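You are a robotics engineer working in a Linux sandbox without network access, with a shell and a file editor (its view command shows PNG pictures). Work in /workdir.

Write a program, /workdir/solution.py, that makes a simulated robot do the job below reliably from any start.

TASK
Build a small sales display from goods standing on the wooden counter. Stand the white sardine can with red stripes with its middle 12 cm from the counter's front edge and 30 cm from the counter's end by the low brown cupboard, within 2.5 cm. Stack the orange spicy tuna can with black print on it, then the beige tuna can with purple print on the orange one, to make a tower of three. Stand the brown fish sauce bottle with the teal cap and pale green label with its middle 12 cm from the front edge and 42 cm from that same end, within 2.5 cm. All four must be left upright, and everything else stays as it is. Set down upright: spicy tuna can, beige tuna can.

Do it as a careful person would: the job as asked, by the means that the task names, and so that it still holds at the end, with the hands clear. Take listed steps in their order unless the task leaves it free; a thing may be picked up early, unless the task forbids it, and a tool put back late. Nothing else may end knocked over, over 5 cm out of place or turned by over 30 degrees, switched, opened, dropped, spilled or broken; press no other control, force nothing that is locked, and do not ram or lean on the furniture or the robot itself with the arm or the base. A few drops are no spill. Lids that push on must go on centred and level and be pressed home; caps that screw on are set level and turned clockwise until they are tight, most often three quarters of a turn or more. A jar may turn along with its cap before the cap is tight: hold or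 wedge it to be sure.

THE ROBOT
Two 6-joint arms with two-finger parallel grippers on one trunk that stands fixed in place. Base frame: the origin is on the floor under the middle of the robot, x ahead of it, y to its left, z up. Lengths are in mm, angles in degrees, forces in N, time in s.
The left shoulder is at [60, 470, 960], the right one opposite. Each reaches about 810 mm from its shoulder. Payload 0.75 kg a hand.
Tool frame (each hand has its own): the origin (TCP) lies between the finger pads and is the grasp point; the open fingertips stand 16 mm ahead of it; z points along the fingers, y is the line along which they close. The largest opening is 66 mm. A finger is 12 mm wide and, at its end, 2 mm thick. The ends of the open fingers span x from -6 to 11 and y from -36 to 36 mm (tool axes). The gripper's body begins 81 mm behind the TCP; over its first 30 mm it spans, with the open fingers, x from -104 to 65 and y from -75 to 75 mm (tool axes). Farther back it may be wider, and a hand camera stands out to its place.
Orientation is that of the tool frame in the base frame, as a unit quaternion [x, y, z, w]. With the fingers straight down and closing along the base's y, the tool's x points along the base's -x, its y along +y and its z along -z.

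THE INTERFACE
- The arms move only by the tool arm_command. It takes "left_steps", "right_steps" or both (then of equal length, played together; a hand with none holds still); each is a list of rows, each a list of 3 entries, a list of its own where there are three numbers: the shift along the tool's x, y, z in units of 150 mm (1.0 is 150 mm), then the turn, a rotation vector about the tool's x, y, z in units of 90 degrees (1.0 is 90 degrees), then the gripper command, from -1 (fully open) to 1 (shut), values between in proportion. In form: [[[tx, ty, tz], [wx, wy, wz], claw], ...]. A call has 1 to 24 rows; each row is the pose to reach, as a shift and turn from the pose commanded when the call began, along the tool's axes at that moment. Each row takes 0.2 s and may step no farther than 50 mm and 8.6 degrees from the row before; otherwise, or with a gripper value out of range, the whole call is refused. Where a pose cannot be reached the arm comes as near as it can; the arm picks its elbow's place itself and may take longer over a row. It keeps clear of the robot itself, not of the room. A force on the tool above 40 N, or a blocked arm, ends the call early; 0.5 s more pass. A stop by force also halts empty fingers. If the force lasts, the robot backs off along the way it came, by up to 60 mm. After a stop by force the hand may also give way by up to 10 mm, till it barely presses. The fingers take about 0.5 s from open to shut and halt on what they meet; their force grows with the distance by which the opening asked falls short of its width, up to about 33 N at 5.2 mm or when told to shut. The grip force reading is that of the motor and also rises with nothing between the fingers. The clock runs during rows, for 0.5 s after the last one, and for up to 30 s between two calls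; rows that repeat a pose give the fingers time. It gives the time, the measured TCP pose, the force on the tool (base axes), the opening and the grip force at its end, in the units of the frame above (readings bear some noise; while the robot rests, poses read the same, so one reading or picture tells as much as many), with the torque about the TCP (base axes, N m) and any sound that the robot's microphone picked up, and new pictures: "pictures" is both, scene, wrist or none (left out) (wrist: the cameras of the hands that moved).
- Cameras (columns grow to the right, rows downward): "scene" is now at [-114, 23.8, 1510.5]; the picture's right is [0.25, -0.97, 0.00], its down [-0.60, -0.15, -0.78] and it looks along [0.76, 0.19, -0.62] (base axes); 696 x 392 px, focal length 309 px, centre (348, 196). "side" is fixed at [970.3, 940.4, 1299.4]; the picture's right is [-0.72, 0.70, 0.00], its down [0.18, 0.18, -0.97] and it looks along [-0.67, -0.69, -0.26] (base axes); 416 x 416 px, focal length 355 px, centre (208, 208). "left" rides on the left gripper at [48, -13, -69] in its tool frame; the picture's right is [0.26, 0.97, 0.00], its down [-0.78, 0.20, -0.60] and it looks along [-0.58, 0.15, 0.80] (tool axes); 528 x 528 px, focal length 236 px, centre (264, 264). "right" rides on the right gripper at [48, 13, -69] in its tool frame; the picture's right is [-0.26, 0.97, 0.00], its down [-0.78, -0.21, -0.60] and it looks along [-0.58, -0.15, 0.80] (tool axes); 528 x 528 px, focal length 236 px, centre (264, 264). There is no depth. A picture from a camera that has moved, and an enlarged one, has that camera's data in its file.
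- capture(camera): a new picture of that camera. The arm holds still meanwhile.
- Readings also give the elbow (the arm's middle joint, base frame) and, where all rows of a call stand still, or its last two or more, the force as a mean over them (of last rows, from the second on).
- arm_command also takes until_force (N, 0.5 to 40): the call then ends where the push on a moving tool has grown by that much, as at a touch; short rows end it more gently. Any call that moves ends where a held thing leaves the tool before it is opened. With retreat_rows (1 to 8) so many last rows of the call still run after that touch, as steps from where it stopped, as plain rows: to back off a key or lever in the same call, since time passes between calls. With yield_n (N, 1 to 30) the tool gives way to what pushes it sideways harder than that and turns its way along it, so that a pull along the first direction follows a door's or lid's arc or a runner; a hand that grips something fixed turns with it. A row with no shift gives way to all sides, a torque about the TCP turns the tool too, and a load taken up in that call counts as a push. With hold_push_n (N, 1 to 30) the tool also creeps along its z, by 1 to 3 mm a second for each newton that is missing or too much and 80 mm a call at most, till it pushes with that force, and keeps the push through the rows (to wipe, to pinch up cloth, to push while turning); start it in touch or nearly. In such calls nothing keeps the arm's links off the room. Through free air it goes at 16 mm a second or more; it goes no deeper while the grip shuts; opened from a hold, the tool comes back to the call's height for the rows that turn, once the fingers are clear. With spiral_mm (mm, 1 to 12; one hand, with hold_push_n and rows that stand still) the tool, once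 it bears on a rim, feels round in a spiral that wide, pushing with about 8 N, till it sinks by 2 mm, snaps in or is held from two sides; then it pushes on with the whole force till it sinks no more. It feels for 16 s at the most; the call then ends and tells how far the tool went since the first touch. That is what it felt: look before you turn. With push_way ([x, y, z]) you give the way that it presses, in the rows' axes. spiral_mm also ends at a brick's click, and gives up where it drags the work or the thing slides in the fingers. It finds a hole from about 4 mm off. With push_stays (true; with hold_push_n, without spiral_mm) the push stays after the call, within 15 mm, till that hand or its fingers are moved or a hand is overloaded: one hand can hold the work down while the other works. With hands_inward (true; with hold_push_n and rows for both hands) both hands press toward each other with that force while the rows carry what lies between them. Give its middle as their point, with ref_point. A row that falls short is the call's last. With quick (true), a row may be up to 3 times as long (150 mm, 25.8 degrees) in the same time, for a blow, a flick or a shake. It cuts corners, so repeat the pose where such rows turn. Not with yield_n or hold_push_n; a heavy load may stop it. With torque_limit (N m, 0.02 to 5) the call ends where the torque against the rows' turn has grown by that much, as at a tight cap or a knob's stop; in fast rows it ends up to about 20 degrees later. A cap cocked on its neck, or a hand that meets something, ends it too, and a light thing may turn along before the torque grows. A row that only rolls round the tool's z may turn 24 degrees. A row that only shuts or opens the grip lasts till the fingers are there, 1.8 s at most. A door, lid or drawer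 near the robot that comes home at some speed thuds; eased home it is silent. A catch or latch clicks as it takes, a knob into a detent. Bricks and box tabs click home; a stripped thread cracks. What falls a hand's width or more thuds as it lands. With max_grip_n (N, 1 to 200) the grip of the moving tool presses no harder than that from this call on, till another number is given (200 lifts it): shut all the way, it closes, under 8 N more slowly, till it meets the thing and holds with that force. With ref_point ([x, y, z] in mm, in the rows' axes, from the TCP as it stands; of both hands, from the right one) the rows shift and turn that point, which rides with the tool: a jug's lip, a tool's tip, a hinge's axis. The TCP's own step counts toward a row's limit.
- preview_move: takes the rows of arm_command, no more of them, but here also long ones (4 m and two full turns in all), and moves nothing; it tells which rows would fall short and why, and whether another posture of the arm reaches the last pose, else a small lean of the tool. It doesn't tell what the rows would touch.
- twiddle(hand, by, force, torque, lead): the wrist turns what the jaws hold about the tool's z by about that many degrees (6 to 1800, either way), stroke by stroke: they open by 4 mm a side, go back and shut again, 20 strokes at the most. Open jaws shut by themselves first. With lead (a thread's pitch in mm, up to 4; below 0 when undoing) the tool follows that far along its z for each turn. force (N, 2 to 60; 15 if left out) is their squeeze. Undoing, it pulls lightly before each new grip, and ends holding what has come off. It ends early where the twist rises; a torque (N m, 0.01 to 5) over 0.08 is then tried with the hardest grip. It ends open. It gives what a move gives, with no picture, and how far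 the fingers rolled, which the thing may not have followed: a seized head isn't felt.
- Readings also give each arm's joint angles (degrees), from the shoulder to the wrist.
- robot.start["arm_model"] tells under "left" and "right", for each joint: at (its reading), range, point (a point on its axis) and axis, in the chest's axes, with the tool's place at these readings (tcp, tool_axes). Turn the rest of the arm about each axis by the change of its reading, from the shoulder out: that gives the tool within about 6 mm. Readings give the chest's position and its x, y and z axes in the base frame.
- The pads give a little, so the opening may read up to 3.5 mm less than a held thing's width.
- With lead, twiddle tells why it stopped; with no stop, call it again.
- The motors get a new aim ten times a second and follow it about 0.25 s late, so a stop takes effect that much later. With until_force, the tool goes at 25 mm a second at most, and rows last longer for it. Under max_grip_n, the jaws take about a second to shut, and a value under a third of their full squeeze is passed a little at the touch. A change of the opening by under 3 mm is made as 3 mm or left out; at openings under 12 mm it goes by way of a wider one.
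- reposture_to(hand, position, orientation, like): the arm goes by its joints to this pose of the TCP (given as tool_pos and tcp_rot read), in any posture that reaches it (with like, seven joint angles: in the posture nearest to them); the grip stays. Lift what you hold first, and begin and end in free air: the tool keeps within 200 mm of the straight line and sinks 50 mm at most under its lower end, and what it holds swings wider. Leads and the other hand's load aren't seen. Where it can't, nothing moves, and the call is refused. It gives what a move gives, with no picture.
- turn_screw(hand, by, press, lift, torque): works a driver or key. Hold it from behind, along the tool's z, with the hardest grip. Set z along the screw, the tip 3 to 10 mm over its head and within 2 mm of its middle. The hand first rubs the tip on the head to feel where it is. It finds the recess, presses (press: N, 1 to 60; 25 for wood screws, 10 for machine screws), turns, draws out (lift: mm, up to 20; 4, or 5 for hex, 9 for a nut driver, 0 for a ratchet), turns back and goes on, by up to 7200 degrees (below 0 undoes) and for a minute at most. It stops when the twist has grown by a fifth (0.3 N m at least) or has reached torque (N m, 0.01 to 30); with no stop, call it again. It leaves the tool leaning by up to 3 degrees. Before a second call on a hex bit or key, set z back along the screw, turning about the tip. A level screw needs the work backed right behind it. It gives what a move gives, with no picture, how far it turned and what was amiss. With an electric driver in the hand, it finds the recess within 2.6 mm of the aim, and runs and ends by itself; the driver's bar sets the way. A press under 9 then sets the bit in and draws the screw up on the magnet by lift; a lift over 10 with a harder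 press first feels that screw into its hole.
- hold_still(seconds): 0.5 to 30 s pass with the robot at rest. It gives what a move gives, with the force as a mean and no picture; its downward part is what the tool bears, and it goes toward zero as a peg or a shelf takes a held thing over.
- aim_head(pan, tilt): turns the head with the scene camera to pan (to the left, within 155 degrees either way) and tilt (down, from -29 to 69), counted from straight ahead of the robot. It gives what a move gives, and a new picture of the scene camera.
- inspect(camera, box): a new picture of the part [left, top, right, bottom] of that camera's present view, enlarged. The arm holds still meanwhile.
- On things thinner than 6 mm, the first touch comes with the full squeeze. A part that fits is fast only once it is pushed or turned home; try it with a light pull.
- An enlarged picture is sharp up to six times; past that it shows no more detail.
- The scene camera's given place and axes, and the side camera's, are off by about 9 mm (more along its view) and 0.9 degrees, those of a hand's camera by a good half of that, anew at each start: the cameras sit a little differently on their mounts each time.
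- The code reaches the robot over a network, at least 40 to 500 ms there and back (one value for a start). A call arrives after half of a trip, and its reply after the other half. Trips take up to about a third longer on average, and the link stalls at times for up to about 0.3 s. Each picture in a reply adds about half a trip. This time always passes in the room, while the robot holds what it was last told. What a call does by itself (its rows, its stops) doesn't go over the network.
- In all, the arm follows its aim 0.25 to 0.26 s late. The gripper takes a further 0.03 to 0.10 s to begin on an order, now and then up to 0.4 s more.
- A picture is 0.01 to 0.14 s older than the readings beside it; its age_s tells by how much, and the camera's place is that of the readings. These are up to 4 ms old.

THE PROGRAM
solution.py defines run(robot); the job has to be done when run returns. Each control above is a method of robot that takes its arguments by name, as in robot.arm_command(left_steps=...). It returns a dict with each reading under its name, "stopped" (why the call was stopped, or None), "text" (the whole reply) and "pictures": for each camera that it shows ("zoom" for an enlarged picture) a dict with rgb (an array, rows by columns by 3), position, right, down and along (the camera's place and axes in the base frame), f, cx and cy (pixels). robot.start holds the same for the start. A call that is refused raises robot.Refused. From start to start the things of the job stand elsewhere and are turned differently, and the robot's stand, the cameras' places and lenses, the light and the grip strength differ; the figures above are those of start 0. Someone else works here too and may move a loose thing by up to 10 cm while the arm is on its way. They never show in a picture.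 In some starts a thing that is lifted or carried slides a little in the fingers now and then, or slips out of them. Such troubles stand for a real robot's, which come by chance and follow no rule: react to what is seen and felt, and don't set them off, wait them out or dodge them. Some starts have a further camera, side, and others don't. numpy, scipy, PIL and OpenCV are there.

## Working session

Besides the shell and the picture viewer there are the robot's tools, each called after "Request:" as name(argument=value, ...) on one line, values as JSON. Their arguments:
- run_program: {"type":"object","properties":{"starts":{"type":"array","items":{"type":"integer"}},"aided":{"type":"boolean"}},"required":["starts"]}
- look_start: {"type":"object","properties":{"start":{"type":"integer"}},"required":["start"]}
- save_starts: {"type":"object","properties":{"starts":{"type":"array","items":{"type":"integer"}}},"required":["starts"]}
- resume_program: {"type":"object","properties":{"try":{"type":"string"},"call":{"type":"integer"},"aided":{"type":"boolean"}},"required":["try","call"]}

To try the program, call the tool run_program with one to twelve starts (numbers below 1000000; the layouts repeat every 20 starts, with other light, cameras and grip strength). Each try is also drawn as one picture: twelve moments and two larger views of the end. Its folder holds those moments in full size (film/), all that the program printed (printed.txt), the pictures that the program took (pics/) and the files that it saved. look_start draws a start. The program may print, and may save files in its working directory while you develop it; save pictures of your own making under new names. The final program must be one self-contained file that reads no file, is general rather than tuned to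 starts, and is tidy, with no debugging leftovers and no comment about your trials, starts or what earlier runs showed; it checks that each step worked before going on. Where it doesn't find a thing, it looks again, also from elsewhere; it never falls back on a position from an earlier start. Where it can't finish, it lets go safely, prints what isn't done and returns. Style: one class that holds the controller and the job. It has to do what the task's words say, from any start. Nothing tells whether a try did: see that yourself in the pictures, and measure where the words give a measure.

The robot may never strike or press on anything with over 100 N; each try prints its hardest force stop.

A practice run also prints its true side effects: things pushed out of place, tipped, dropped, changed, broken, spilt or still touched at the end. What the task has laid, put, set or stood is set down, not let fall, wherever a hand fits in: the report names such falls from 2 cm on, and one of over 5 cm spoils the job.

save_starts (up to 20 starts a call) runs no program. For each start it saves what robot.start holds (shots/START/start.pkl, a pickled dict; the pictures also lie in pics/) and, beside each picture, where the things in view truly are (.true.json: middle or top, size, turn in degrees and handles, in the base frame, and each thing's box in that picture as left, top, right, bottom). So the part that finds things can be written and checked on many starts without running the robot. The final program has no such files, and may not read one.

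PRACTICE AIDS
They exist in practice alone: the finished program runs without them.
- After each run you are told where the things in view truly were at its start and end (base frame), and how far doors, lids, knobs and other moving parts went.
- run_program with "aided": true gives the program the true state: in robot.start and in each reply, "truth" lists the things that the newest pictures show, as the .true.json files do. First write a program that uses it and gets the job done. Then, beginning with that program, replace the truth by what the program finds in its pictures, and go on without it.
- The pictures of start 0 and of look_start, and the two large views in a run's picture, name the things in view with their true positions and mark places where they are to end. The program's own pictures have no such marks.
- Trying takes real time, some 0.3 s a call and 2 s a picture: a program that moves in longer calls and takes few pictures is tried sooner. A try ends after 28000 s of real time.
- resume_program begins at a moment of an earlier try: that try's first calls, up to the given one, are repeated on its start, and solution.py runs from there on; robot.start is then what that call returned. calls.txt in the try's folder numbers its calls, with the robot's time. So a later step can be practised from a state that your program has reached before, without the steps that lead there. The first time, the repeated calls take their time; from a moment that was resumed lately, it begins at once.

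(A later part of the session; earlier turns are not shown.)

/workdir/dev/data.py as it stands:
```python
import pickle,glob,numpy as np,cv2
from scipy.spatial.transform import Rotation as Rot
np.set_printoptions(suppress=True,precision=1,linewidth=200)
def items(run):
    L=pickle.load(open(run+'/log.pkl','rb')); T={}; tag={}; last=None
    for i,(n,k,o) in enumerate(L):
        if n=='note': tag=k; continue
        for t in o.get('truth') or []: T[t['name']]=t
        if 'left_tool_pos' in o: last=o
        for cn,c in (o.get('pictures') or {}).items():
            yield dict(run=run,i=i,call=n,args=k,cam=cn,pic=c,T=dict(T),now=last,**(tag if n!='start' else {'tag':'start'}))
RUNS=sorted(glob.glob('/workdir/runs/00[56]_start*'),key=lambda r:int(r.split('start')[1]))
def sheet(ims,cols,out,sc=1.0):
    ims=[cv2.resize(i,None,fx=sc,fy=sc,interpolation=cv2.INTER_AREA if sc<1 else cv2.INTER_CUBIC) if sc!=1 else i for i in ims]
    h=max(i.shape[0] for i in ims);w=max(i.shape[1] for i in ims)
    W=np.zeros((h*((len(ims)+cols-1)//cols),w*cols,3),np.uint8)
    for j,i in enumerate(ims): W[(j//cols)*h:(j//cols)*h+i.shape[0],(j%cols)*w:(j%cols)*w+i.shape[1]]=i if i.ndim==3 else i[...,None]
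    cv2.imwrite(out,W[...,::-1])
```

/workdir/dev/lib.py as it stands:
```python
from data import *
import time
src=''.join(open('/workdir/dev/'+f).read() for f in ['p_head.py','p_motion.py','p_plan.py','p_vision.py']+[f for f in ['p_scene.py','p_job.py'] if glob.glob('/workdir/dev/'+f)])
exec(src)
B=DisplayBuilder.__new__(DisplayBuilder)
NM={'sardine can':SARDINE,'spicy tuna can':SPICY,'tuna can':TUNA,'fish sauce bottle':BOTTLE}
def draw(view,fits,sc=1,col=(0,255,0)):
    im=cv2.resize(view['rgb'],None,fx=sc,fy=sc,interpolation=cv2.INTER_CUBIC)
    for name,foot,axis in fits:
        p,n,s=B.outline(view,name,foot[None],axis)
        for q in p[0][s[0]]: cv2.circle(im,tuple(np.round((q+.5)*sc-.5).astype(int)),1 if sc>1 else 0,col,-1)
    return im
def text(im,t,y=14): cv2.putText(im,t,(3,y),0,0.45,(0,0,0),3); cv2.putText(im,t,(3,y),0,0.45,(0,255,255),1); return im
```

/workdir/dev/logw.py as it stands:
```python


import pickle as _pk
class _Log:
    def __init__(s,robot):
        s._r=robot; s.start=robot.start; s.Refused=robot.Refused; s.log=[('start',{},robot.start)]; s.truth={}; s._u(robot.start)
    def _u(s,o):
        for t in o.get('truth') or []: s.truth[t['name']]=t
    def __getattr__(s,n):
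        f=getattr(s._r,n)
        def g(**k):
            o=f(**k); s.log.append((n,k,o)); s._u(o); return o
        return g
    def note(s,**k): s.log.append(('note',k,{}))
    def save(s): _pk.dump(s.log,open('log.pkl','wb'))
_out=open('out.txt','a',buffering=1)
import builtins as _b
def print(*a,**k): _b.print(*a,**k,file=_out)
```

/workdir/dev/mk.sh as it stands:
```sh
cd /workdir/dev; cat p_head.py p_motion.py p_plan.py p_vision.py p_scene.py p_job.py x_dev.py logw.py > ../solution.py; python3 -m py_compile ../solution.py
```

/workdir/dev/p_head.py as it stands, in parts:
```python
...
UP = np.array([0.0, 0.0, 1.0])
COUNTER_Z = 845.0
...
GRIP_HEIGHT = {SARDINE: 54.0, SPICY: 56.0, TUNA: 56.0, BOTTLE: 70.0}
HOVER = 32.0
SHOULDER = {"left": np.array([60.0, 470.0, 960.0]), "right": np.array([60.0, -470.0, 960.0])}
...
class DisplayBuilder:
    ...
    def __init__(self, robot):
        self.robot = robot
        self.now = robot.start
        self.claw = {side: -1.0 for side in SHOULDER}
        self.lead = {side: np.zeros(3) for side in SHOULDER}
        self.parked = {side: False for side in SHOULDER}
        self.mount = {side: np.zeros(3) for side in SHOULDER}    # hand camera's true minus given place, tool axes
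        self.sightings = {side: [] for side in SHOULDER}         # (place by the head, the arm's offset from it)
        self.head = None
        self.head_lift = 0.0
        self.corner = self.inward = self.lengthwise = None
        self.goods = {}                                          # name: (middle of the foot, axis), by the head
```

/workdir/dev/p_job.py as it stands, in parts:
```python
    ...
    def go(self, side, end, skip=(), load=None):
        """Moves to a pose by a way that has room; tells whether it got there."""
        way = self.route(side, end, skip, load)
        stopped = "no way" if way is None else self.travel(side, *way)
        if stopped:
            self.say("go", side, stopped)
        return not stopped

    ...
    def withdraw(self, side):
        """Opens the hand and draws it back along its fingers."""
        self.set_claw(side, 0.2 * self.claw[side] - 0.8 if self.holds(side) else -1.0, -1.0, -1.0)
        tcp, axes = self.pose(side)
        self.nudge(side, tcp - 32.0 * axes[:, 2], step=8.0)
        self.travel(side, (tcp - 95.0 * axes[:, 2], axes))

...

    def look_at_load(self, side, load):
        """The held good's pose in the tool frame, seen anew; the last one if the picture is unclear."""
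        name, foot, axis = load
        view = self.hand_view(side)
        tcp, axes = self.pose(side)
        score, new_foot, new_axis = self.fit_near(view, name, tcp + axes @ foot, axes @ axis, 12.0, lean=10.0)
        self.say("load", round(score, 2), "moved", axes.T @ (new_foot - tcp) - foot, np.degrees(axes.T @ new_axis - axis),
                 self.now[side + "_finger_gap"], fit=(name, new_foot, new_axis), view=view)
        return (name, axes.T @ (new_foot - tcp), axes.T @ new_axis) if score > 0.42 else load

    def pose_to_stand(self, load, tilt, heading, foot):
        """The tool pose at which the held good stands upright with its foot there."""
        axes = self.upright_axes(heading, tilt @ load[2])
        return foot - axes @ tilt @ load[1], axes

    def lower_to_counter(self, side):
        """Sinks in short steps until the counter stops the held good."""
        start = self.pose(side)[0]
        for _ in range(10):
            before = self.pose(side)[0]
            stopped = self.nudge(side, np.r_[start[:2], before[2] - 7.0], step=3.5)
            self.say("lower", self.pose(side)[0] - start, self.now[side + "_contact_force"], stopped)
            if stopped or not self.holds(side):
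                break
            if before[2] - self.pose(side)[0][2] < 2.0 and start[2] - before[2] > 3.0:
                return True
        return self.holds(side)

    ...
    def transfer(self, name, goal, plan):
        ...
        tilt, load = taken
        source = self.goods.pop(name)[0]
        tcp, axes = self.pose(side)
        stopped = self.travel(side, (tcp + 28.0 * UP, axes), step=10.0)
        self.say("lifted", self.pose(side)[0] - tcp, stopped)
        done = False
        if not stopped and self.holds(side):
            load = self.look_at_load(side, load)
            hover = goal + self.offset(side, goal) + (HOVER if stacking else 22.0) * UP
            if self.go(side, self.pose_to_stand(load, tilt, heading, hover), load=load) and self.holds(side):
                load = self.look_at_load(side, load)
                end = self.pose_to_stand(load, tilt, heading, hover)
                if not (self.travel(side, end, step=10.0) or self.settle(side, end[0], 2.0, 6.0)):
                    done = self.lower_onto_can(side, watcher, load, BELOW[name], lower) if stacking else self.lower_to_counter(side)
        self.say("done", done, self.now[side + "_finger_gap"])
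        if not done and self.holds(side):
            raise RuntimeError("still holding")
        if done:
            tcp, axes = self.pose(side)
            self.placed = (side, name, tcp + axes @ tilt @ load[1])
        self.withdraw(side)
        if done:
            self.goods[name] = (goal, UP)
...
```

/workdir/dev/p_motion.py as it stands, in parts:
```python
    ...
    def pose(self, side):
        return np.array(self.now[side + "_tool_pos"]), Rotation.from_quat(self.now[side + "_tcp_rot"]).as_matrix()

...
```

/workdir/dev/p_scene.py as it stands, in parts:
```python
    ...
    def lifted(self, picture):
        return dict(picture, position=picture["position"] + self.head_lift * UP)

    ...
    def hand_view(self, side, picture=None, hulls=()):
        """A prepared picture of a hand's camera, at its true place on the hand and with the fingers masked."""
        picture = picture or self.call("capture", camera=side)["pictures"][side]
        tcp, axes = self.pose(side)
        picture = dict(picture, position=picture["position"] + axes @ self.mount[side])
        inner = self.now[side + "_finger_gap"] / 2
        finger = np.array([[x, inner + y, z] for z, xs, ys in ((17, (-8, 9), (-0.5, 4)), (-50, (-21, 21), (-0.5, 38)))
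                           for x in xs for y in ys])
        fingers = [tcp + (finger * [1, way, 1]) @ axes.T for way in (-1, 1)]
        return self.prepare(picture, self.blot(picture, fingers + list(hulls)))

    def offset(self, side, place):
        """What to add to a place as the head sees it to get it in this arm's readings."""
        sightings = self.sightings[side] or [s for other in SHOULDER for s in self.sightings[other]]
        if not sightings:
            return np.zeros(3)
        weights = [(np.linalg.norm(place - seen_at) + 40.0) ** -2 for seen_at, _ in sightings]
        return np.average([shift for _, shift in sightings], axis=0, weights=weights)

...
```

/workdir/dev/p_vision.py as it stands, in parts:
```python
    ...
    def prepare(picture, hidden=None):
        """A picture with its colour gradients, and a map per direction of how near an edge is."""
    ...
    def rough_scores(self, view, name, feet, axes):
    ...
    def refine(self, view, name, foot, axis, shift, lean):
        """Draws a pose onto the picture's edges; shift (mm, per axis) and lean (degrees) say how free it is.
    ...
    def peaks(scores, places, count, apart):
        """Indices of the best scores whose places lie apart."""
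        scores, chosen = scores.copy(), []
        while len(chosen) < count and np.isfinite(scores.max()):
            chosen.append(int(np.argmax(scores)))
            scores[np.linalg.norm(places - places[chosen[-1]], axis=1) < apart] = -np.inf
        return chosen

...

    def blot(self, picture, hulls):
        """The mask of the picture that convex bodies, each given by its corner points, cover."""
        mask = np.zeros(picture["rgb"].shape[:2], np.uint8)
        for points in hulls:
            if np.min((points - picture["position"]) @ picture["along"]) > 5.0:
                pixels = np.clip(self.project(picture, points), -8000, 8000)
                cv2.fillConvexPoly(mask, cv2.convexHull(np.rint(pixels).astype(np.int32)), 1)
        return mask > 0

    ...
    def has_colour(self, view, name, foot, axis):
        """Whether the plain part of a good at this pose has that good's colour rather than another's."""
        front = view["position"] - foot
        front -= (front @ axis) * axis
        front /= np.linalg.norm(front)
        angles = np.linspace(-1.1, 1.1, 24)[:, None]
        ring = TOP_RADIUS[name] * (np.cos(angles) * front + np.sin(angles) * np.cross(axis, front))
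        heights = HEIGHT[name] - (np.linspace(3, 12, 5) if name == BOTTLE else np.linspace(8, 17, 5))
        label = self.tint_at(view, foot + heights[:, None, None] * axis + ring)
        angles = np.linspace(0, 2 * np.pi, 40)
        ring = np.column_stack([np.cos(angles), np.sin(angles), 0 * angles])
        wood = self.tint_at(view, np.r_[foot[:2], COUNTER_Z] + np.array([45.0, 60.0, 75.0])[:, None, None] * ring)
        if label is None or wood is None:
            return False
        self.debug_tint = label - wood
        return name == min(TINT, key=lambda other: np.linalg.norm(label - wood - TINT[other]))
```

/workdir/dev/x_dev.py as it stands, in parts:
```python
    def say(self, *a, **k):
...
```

```bash
cd /workdir; cat runs/007_start0/out.txt; ls runs/007_start0 runs/007_start0/film; cat dev/mont.py
```

```text
9 #3 mount left [ 1.1  3.3 -0.9] [-0.2  0.8  0.2 -0.8]
17 #6 mount right [-6.9 -4.5 10.2] [-0.1 -0.2  0.   0.2]
18 #9 head fish sauce bottle 0.61 [ 527.9 -259.2  856.4] True [-64.8  33.8]
18 #10 head spicy tuna can 0.79 [461.2 218.1 853.8] True [ 28.4 -17.4]
18 #11 head sardine can 0.67 [591.3 194.2 854.3] True [-9.  18.2]
18 #12 head beige tuna can 0.7 [578.9 -73.4 854.5] True [ 7.7 -2. ]
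18 #12 sinks [-11.4  -8.8  -9.3  -9.5]
18 #12 state fish  [156.1 607.2   0. ] spicy [ 82.2 128.3   0. ] sardi [213.3 151.9   0. ] beige [203.2 419.7   0. ]
18 #12 transfer sardine can left 6.9 pitch 55 swing -15 0
26 #14 look left sardine can 150.0 0.66 miss [ 28.4   2.3 175.8] axis [-0.9 -2.8] True [-7.  11.4]
29 #16 look left sardine can 80.0 0.64 miss [-6.8 -5.4 71.9] axis [ 0.7 -3.1] True [-9.  15.9]
35 #21 look left sardine can 38.0 0.6 miss [-3.8  0.3 36.1] axis [ 0.8 -3.1] True [-9.1 16. ]
38 #24 look left sardine can 0.0 0.58 miss [ 1.3 -0.1 -0.4] axis [ 0.1 -2.8] True [-6.   8.6]
41 #25 grip 53.1 32.4
42 #26 lifted [-0.9  0.1 15.7] None
42 #27 load 0.65 moved [ 0.   0.2 -0.4] [ 0.3  0.4 -0.2] 53.1
46 #29 load 0.63 moved [ 0.3 -0.6  0.5] [-1.   0.6  0.8] 53.1
49 #31 lower [ 0.6 -0.5 -3. ] [-4.0, 4.9, 2.5] None
50 #32 lower [ -0.5  -0.4 -10.1] [-3.8, 5.0, 1.5] None
52 #33 lower [ -0.2   0.3 -18.1] [-10.0, 10.2, 0.2] None
53 #34 lower [  1.3  -0.6 -19.1] [-16.1, 15.9, 2.9] None
53 #34 done True 53.1
62 #39 head spicy tuna can 0.79 [461.6 218.3 844. ] True [ 27.7 -16.3]
62 #40 head sardine can 0.72 [495.8  41.7 842.7] True [-7.4 15.4]
62 #41 head fish sauce bottle 0.62 [ 526.7 -258.9  848.1] True [-63.9  34.2]
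62 #42 head beige tuna can 0.73 [575.6 -72.9 848.3] True [ 7.8 -1.8]
62 #42 state spicy [ 81.5 128.5   0. ] sardi [116.  304.9   0. ] fish  [155.4 607.    0. ] beige [202.7 419.8   0. ]
62 #42 transfer spicy tuna can left 0.0 pitch 50 swing 0 0
67 #44 watch sardine can 0.65 [504.8  30.8 844.3] [ 6.1 -2.6]
71 #46 look left spicy tuna can 150.0 0.64 miss [ 18.4   8.7 183.4] axis [ 0.3 -3.6] True [ 27.7 -20. ]
73 #48 look left spicy tuna can 80.0 0.71 miss [-3.  -9.6 80.5] axis [ 2.  -4.3] True [ 33.2 -22.3]
75 #50 look left spicy tuna can 38.0 0.68 miss [-0.6 -0.3 32.1] axis [ 2.2 -4.2] True [ 27.1 -13.5]
79 #54 look left spicy tuna can 0.0 0.7 miss [-2.2 -0.6 -0.6] axis [ 0.5 -3.2] False [18.4 -3.1]
82 #55 grip 53.1 32.8
83 #56 lifted [-0.7  0.4 23.8] None
83 #57 load 0.76 moved [-0.   0.8  0.2] [ 0.2  0.2 -0.2] 53.1
90 #60 load 0.55 moved [ 1.8 -0.5  0.9] [ 0.7  0.4 -0.6] 53.0
94 #65 stack 0.73 0.69 miss [  3.8   3.4 -24.7] lean [-0.2 -2.6] gap 23.4 [19.3, -19.7, 1.9]
96 #67 stack 0.73 0.72 miss [  0.1  -0.9 -14.6] lean [ 0.6 -3.1] gap 13.1 [-8.4, 6.4, -2.2]
99 #69 stack 0.69 0.71 miss [-0.7 -1.4 -1.5] lean [ 1.  -3.9] gap -0.4 [-12.8, 13.6, -2.8]
99 #69 done True 53.0
112 #75 head spicy tuna can 0.72 [489.8  45.8 933.1] True [ 28.2 -14.8]
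112 #76 head sardine can 0.68 [493.1  41.9 845. ] True [-5.9 13.5]
112 #77 head fish sauce bottle 0.61 [ 526.5 -258.7  848.4] True [-64.6  34.9]
112 #78 head beige tuna can 0.74 [575.9 -73.  848.1] True [ 7.5 -1.2]
112 #78 state spicy [114.5 300.4  86. ] sardi [115.7 304.6   0. ] fish  [155.4 606.9   0. ] beige [202.6 419.8   0. ]
112 #78 transfer beige tuna can right 2.5 pitch 40 swing -1 -1
117 #80 watch spicy tuna can 0.56 [492.7  50.6 920.5] [-0.4 -3.4]
121 #82 look right beige tuna can 150.0 0.72 miss [ 11.8  14.8 171.1] axis [ 5.8 -3.9] True [14.5  2.3]
124 #84 look right beige tuna can 80.0 0.7 miss [-5.5 -8.6 71.2] axis [ 6.3 -3.9] True [14.2 -1. ]
129 #89 look right beige tuna can 38.0 0.69 miss [-1.9 -0.1 34.1] axis [ 5.2 -5.2] True [10.7  2.6]
132 #92 look right beige tuna can 0.0 0.73 miss [-0.4  0.3 -1. ] axis [ 4.5 -4.7] True [3.9 3.8]
135 #93 grip 53.1 32.5
137 #94 lifted [-0.3  0.9 23.4] None
137 #95 load 0.41 moved [ 9.3 -0.2 11.8] [ 1.1 -0.5 -1.3] 53.1
144 #98 load 0.42 moved [ 7.8 -0.2 11.7] [ 1.6  0.1 -1.9] 53.1
148 #102 stack 0.59 0.68 miss [ -3.5  11.5 -15.4] lean [2.  1.4] gap 14.2 [6.9, 8.1, 4.4]
156 #109 stack 0.62 0.67 miss [ -2.1  -1.7 -24.9] lean [-0.1 -0.5] gap 24.6 [3.9, 5.3, -5.2]
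158 #111 stack 0.59 0.66 miss [  2.2   2.2 -12.6] lean [1.1 0.7] gap 11.9 [18.1, 21.6, 6.1]
162 #115 stack 0.61 0.67 miss [-1.4 -2.1 -7.9] lean [0.5 0.3] gap 7.6 [9.4, 11.7, -2.9]
165 #117 stack 0.59 0.66 miss [ 1.7  2.8 -1.6] lean [0.9 1.3] gap 0.8 [19.4, 21.9, 8.6]
165 #117 done True 53.0
177 #123 head beige tuna can 0.61 [ 488.8   43.1 1019.1] False [3.9 3.8]
177 #124 head spicy tuna can 0.62 [488.1  44.5 933.2] True [ 27.7 -17.3]
177 #125 head sardine can 0.69 [479.7  40.8 859.9] True [-4.2 11.6]
177 #126 head fish sauce bottle 0.61 [ 526.7 -258.9  848.2] True [-64.3  34.8]
177 #128 head beige tuna can 0.35 [702.5  49.5 846.9] True [7.1 8.5]
177 #129 head beige tuna can 0.35 [762.5  50.6 845.6] True [ 5.9 -0.3]
177 #130 head beige tuna can 0.37 [741.2  72.5 858.5] True [ 4.1 -2.4]
177 #130 state spicy [113.9 301.6  86. ] sardi [117.6 304.2   0. ] fish  [155.4 607.    0. ]
Traceback (most recent call last):
  File "solution.py", line 1028, in run
    DisplayBuilder(r).build()
    ~~~~~~~~~~~~~~~~~~~~~~~^^
  File "solution.py", line 1002, in build
    raise RuntimeError(f"the {name} is not to be seen")
RuntimeError: the beige tuna can is not to be seen

runs/007_start0:
calls.txt
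film
film.png
log.pkl
out.txt
pics
printed.txt
solution.py

runs/007_start0/film:
00_0s.png
01_17s.png
02_29s.png
03_41s.png
04_58s.png
05_71s.png
06_90s.png
07_103s.png
08_129s.png
09_145s.png
10_170s.png
11_180s.png
import sys
from PIL import Image, ImageDraw
out,cols=sys.argv[1],int(sys.argv[2]); fs=sys.argv[3:]
sc=1.0
if fs[0].replace('.','').isdigit(): sc=float(fs[0]); fs=fs[1:]
ims=[Image.open(f).convert('RGB') for f in fs]
ims=[i.resize((int(i.width*sc),int(i.height*sc)),Image.LANCZOS) if sc!=1 else i for i in ims]
w=max(i.width for i in ims);h=max(i.height for i in ims)
W=Image.new('RGB',(w*cols,h*((len(ims)+cols-1)//cols)))
for j,(i,f) in enumerate(zip(ims,fs)):
    ImageDraw.Draw(i).text((3,3),f[-28:],fill=(0,255,255)); W.paste(i,((j%cols)*w,(j//cols)*h))
W.save(out)
```

View /workdir/runs/007_start0/film.png

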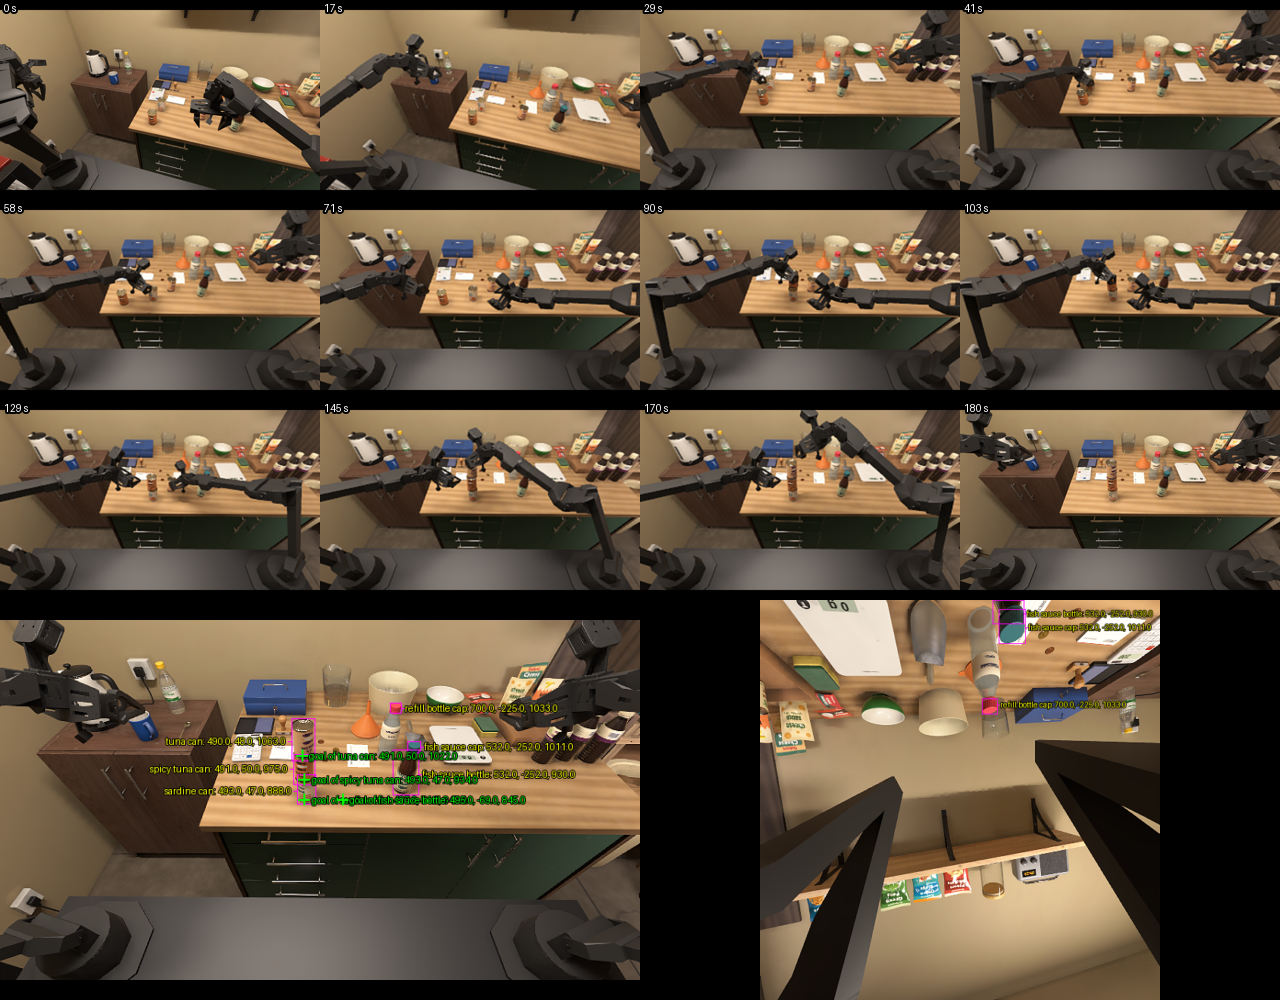

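```bash
cd /workdir/dev; cat > show.py <<'EOF'
# usage: show.py run tagregex out [cols] [scale] [from-call] [to-call]
from lib import *
import sys,re
run=sys.argv[1] if sys.argv[1].startswith('/') else sorted(glob.glob('/workdir/runs/'+sys.argv[1]+'*'))[-1]
L=pickle.load(open(run+'/log.pkl','rb'))
cols=int(sys.argv[4]) if len(sys.argv)>4 else 3; sc=float(sys.argv[5]) if len(sys.argv)>5 else 1.0
lo=int(sys.argv[6]) if len(sys.argv)>6 else 0; hi=int(sys.argv[7]) if len(sys.argv)>7 else 10**6
pic=None; ims=[]; n=-1
for c,k,o in L:
    if c!='note':
        n+=1
        for cn,p in (o.get('pictures') or {}).items():
            pic=p
            if sys.argv[2]=='all' and lo<=n<=hi: ims.append(text(cv2.resize(p['rgb'],None,fx=sc,fy=sc,interpolation=cv2.INTER_AREA),f'#{n} {c} {cn}'))
        continue
    if re.match(sys.argv[2],k['text']) and lo<=n<=hi:
        v=dict(pic)
        if 'cam' in k: v.update(k['cam']); v['usable']=k['usable'].astype(np.float32)
        else: v['position']=v['position']+k['lift']*UP; v['usable']=np.ones(v['rgb'].shape[:2],np.float32)
        v['rgb']=(v['rgb']*(0.6+0.4*v['usable'][...,None])).astype(np.uint8)
        im=draw(v,[k[f] for f in ('fit','fit2') if f in k],sc=sc)
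        ims.append(text(im,f'#{n} '+k['text'][:70]))
print(len(ims)); sheet(ims,cols,sys.argv[3])
EOF
python3 show.py 007 'load' /workdir/pics/a.png 3 0.9
```

```text
6
```

View /workdir/pics/a.png

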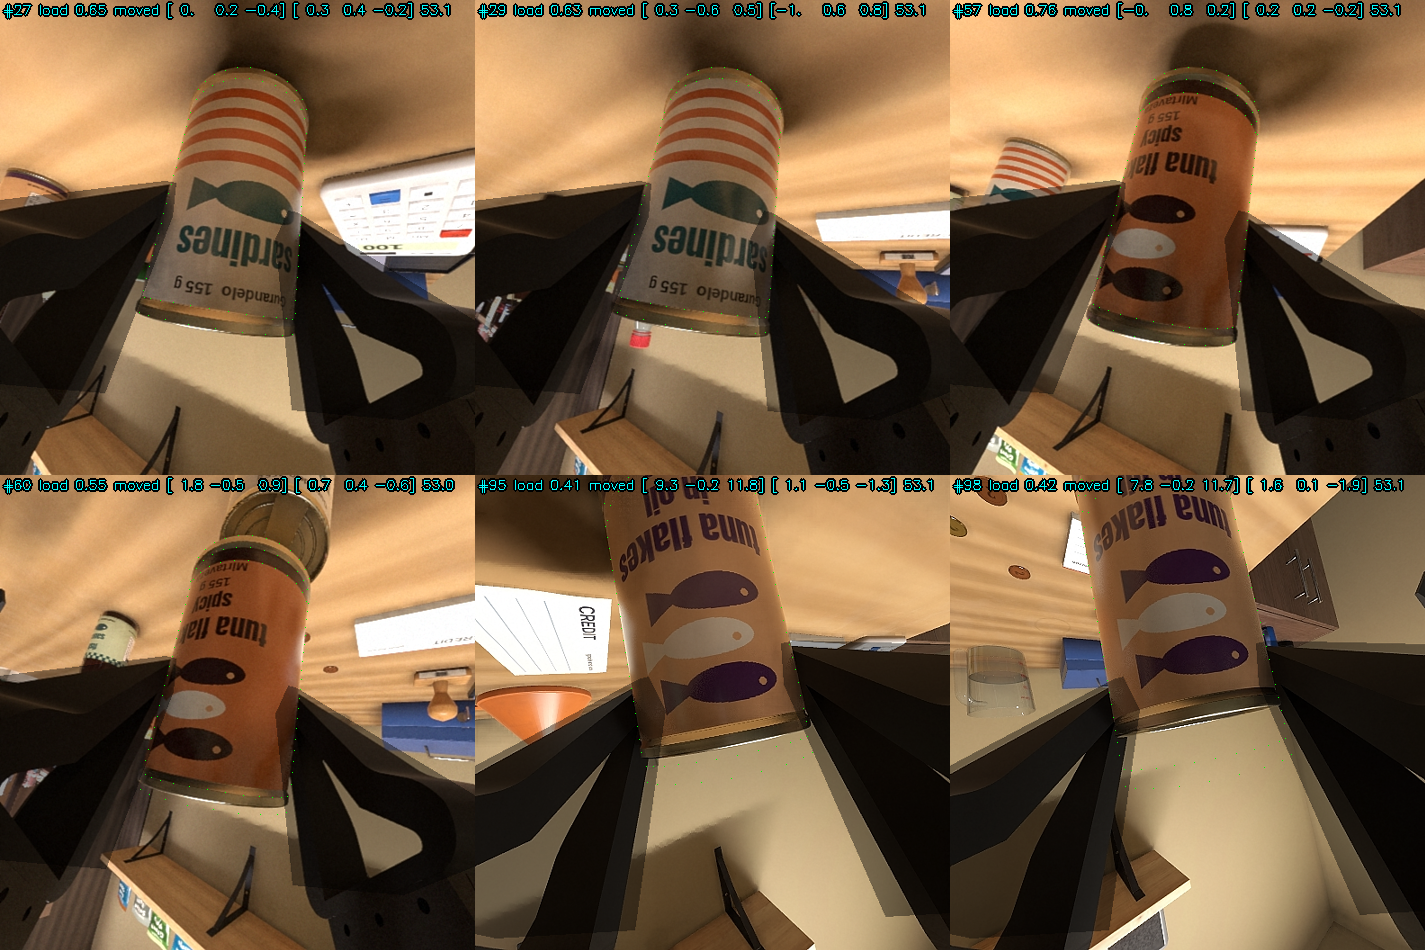

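```bash
cd /workdir/dev; python3 show.py 007 '(look|load|stack)' /workdir/pics/a.png 4 0.7 90 120; cat /workdir/runs/007_start0/printed.txt | tail -20
```

```text
8
```

View /workdir/pics/a.png

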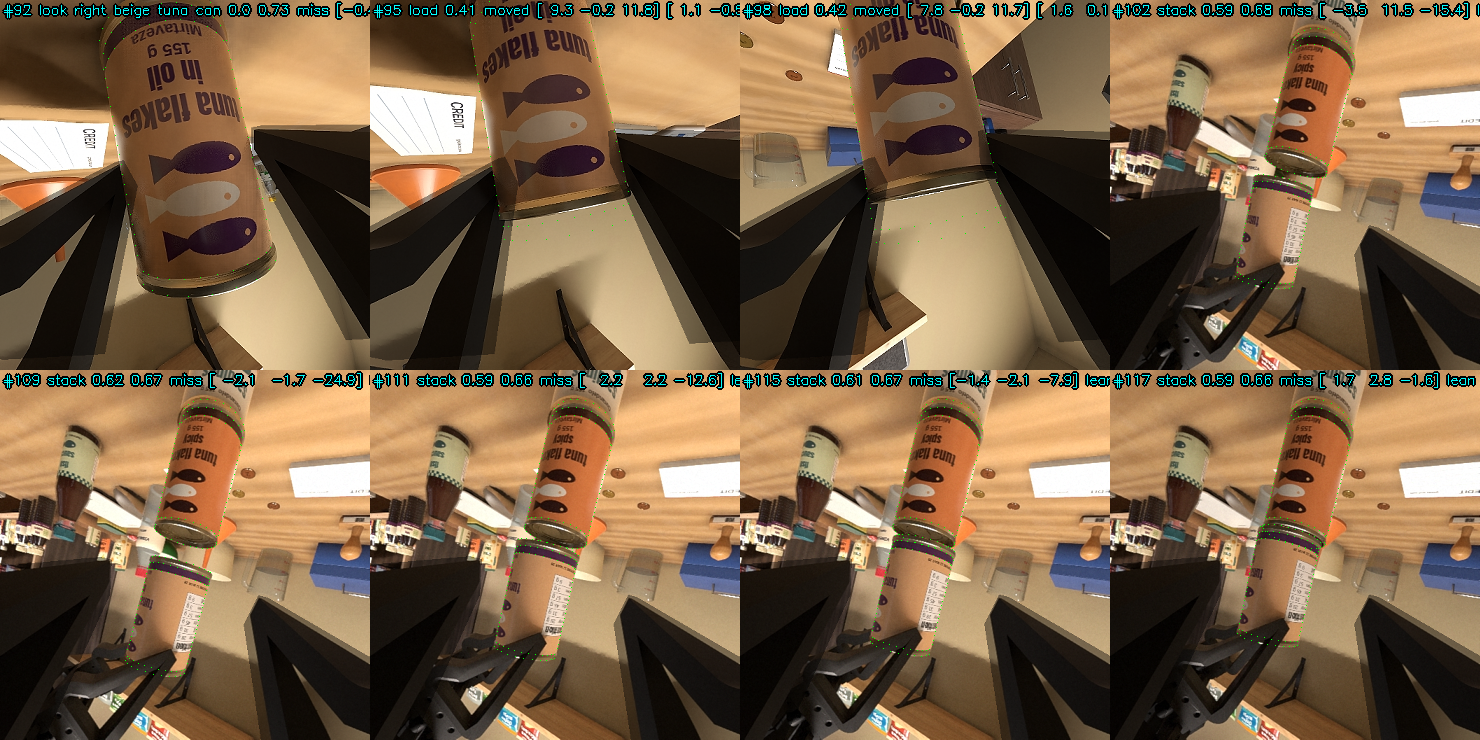

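```bash
cd /workdir/dev; python3 - <<'EOF'
import re
s=open('p_vision.py').read()
s=s.replace('''        if label is None or wood is None:
            return False
        self.debug_tint = label - wood
''','''        if wood is not None and foot[2] < COUNTER_Z + 45.0:
            self.woods[view["camera"]].append(wood)
        if label is None or not self.woods[view["camera"]]:
            return False
        wood = np.median(self.woods[view["camera"]], axis=0)
        self.debug_tint = label - wood
''')
s=s.replace('''    def blot(self''','''    def fit_in_hand(self, view, name, foot, axis, tcp, closing):
        """The best (score, foot, axis) of a held good, which may have slid and swung between the fingers."""
        slides = np.array(list(itertools.product(np.arange(-46.0, 13.0, 2.0), np.arange(-12.0, 13.0, 2.0))))
        feet = foot - tcp + slides @ np.array([axis, np.cross(closing, axis)])
        swings = Rotation.from_rotvec(np.outer(np.arange(-24.0, 25.0, 3.0), closing), degrees=True)
        feet, axes = tcp + np.vstack([swing.apply(feet) for swing in swings]), np.repeat(swings.apply(axis), len(feet), axis=0)
        starts = self.peaks(self.rough_scores(view, name, feet, axes), np.hstack([feet, 40.0 * axes]), 8, 6.0)
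        return max((self.refine(view, name, feet[i], axes[i], 4.0, 3.0) for i in starts), key=lambda fit: fit[0])

    def blot(self''')
open('p_vision.py','w').write(s)
s=open('p_head.py').read()
s=s.replace('''        self.head = None
''','''        self.woods = {camera: [] for camera in ("scene", *SHOULDER)}
        self.head = None
''')
open('p_head.py','w').write(s)
s=open('p_scene.py').read()
s=s.replace('''return dict(picture, position=picture["position"] + self.head_lift * UP)''','''return dict(picture, camera="scene", position=picture["position"] + self.head_lift * UP)''')
s=s.replace('''picture = dict(picture, position=picture["position"] + axes @ self.mount[side])''','''picture = dict(picture, camera=side, position=picture["position"] + axes @ self.mount[side])''')
open('p_scene.py','w').write(s)
EOF
cat > e10.py <<'EOF'
from lib import *
L=pickle.load(open('/workdir/runs/007_start0/log.pkl','rb'))
pic=None; ims=[]; n=-1; now=None; prev=None
for c,k,o in L:
    if c!='note':
        n+=1
        if 'left_tool_pos' in o: now=o
        for cn,p in (o.get('pictures') or {}).items(): pic=p; cam=cn
        continue
    if k['tag'] in('look','load'):
        tcp=np.array(now[cam+'_tool_pos']); R=Rot.from_quat(now[cam+'_tcp_rot']).as_matrix()
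        name,foot,axis=k['fit']
        if k['tag']=='look': prev=(R.T@(foot-tcp),R.T@axis); continue
        v=B.prepare(dict(pic,**k['cam']),~k['usable'])
        t=time.time(); sc,f,a=B.fit_in_hand(v,name,tcp+R@prev[0],R@prev[1],tcp,R[:,1])
        print(n,name,round(sc,2),'grip h',round((tcp-f)@a,1),R.T@(f-tcp)-prev[0],np.degrees(R.T@a-prev[1]),round(time.time()-t,2))
        ims.append(draw(v,[(name,f,a)],0.9))
sheet(ims,3,'/workdir/pics/a.png')
EOF
python3 e10.py
```

```text
27 sardine can 0.64 grip h 54.3 [ 0.1  0.2 -0.3] [-0.1  0.5  0.1] 0.21
29 sardine can 0.64 grip h 54.7 [ 0.3 -0.3  0.1] [-0.5  0.8  0.4] 0.19
57 spicy tuna can 0.76 grip h 54.2 [-0.   0.8  0.2] [ 0.2  0.1 -0.2] 0.22
60 spicy tuna can 0.69 grip h 58.1 [2.1 0.6 3.4] [ 0.5 -0.1 -0.4] 0.2
95 beige tuna can 0.57 grip h 82.0 [18.4 -0.2 20. ] [ 1.4 -0.2 -1.7] 0.21
98 beige tuna can 0.61 grip h 83.7 [20.   0.1 20.9] [ 0.2 -0.5 -0.2] 0.23
```

```bash
cd /workdir/dev; python3 - <<'EOF'
s=open('p_job.py').read()
a=s.index('    def look_at_load'); b=s.index('    def pose_to_stand')
s=s[:a]+'''    def look_at_load(self, side, load):
        """The held good's pose in the tool frame, seen anew; the last one if the picture is unclear."""
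        name, foot, axis = load
        view = self.hand_view(side)
        tcp, axes = self.pose(side)
        score, new_foot, new_axis = self.fit_in_hand(view, name, tcp + axes @ foot, axes @ axis, tcp, axes[:, 1])
        self.say("load", round(score, 2), "grip", round((tcp - new_foot) @ new_axis, 1), "moved", axes.T @ (new_foot - tcp) - foot, np.degrees(axes.T @ new_axis - axis),
                 self.now[side + "_finger_gap"], fit=(name, new_foot, new_axis), view=view)
        return (name, axes.T @ (new_foot - tcp), axes.T @ new_axis) if score > 0.45 else load

    @staticmethod
    def firm(load):
        """Whether the fingers are still well on the good's straight side."""
        name, foot, axis = load
        return -foot @ axis < GRIP_HEIGHT[name] + 15.0

'''+s[b:]
s=s.replace('''            hover = goal + self.offset(side, goal) + (HOVER if stacking else 22.0) * UP
            if self.go(''','''            hover = goal + self.offset(side, goal) + (HOVER if stacking else 22.0) * UP
            if not self.firm(load):
                self.lower_to_counter(side)
                self.withdraw(side)
                self.goods[name] = (source, UP)
                return False
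            if self.go(''')
s=s.replace('''            if before[2] - self.pose(side)[0][2] < 2.0 and start[2] - before[2] > 3.0:
                return True''','''            stalls = stalls + 1 if before[2] - self.pose(side)[0][2] < 2.0 else 0
            if stalls > (0 if start[2] - before[2] > 3.0 else 1):
                return True''')
s=s.replace('''        start = self.pose(side)[0]
        for _ in range(10):
            before''','''        start, stalls = self.pose(side)[0], 0
        for _ in range(10):
            before''')
open('p_job.py','w').write(s)
EOF
sh mk.sh
```

```text
(no output)
```

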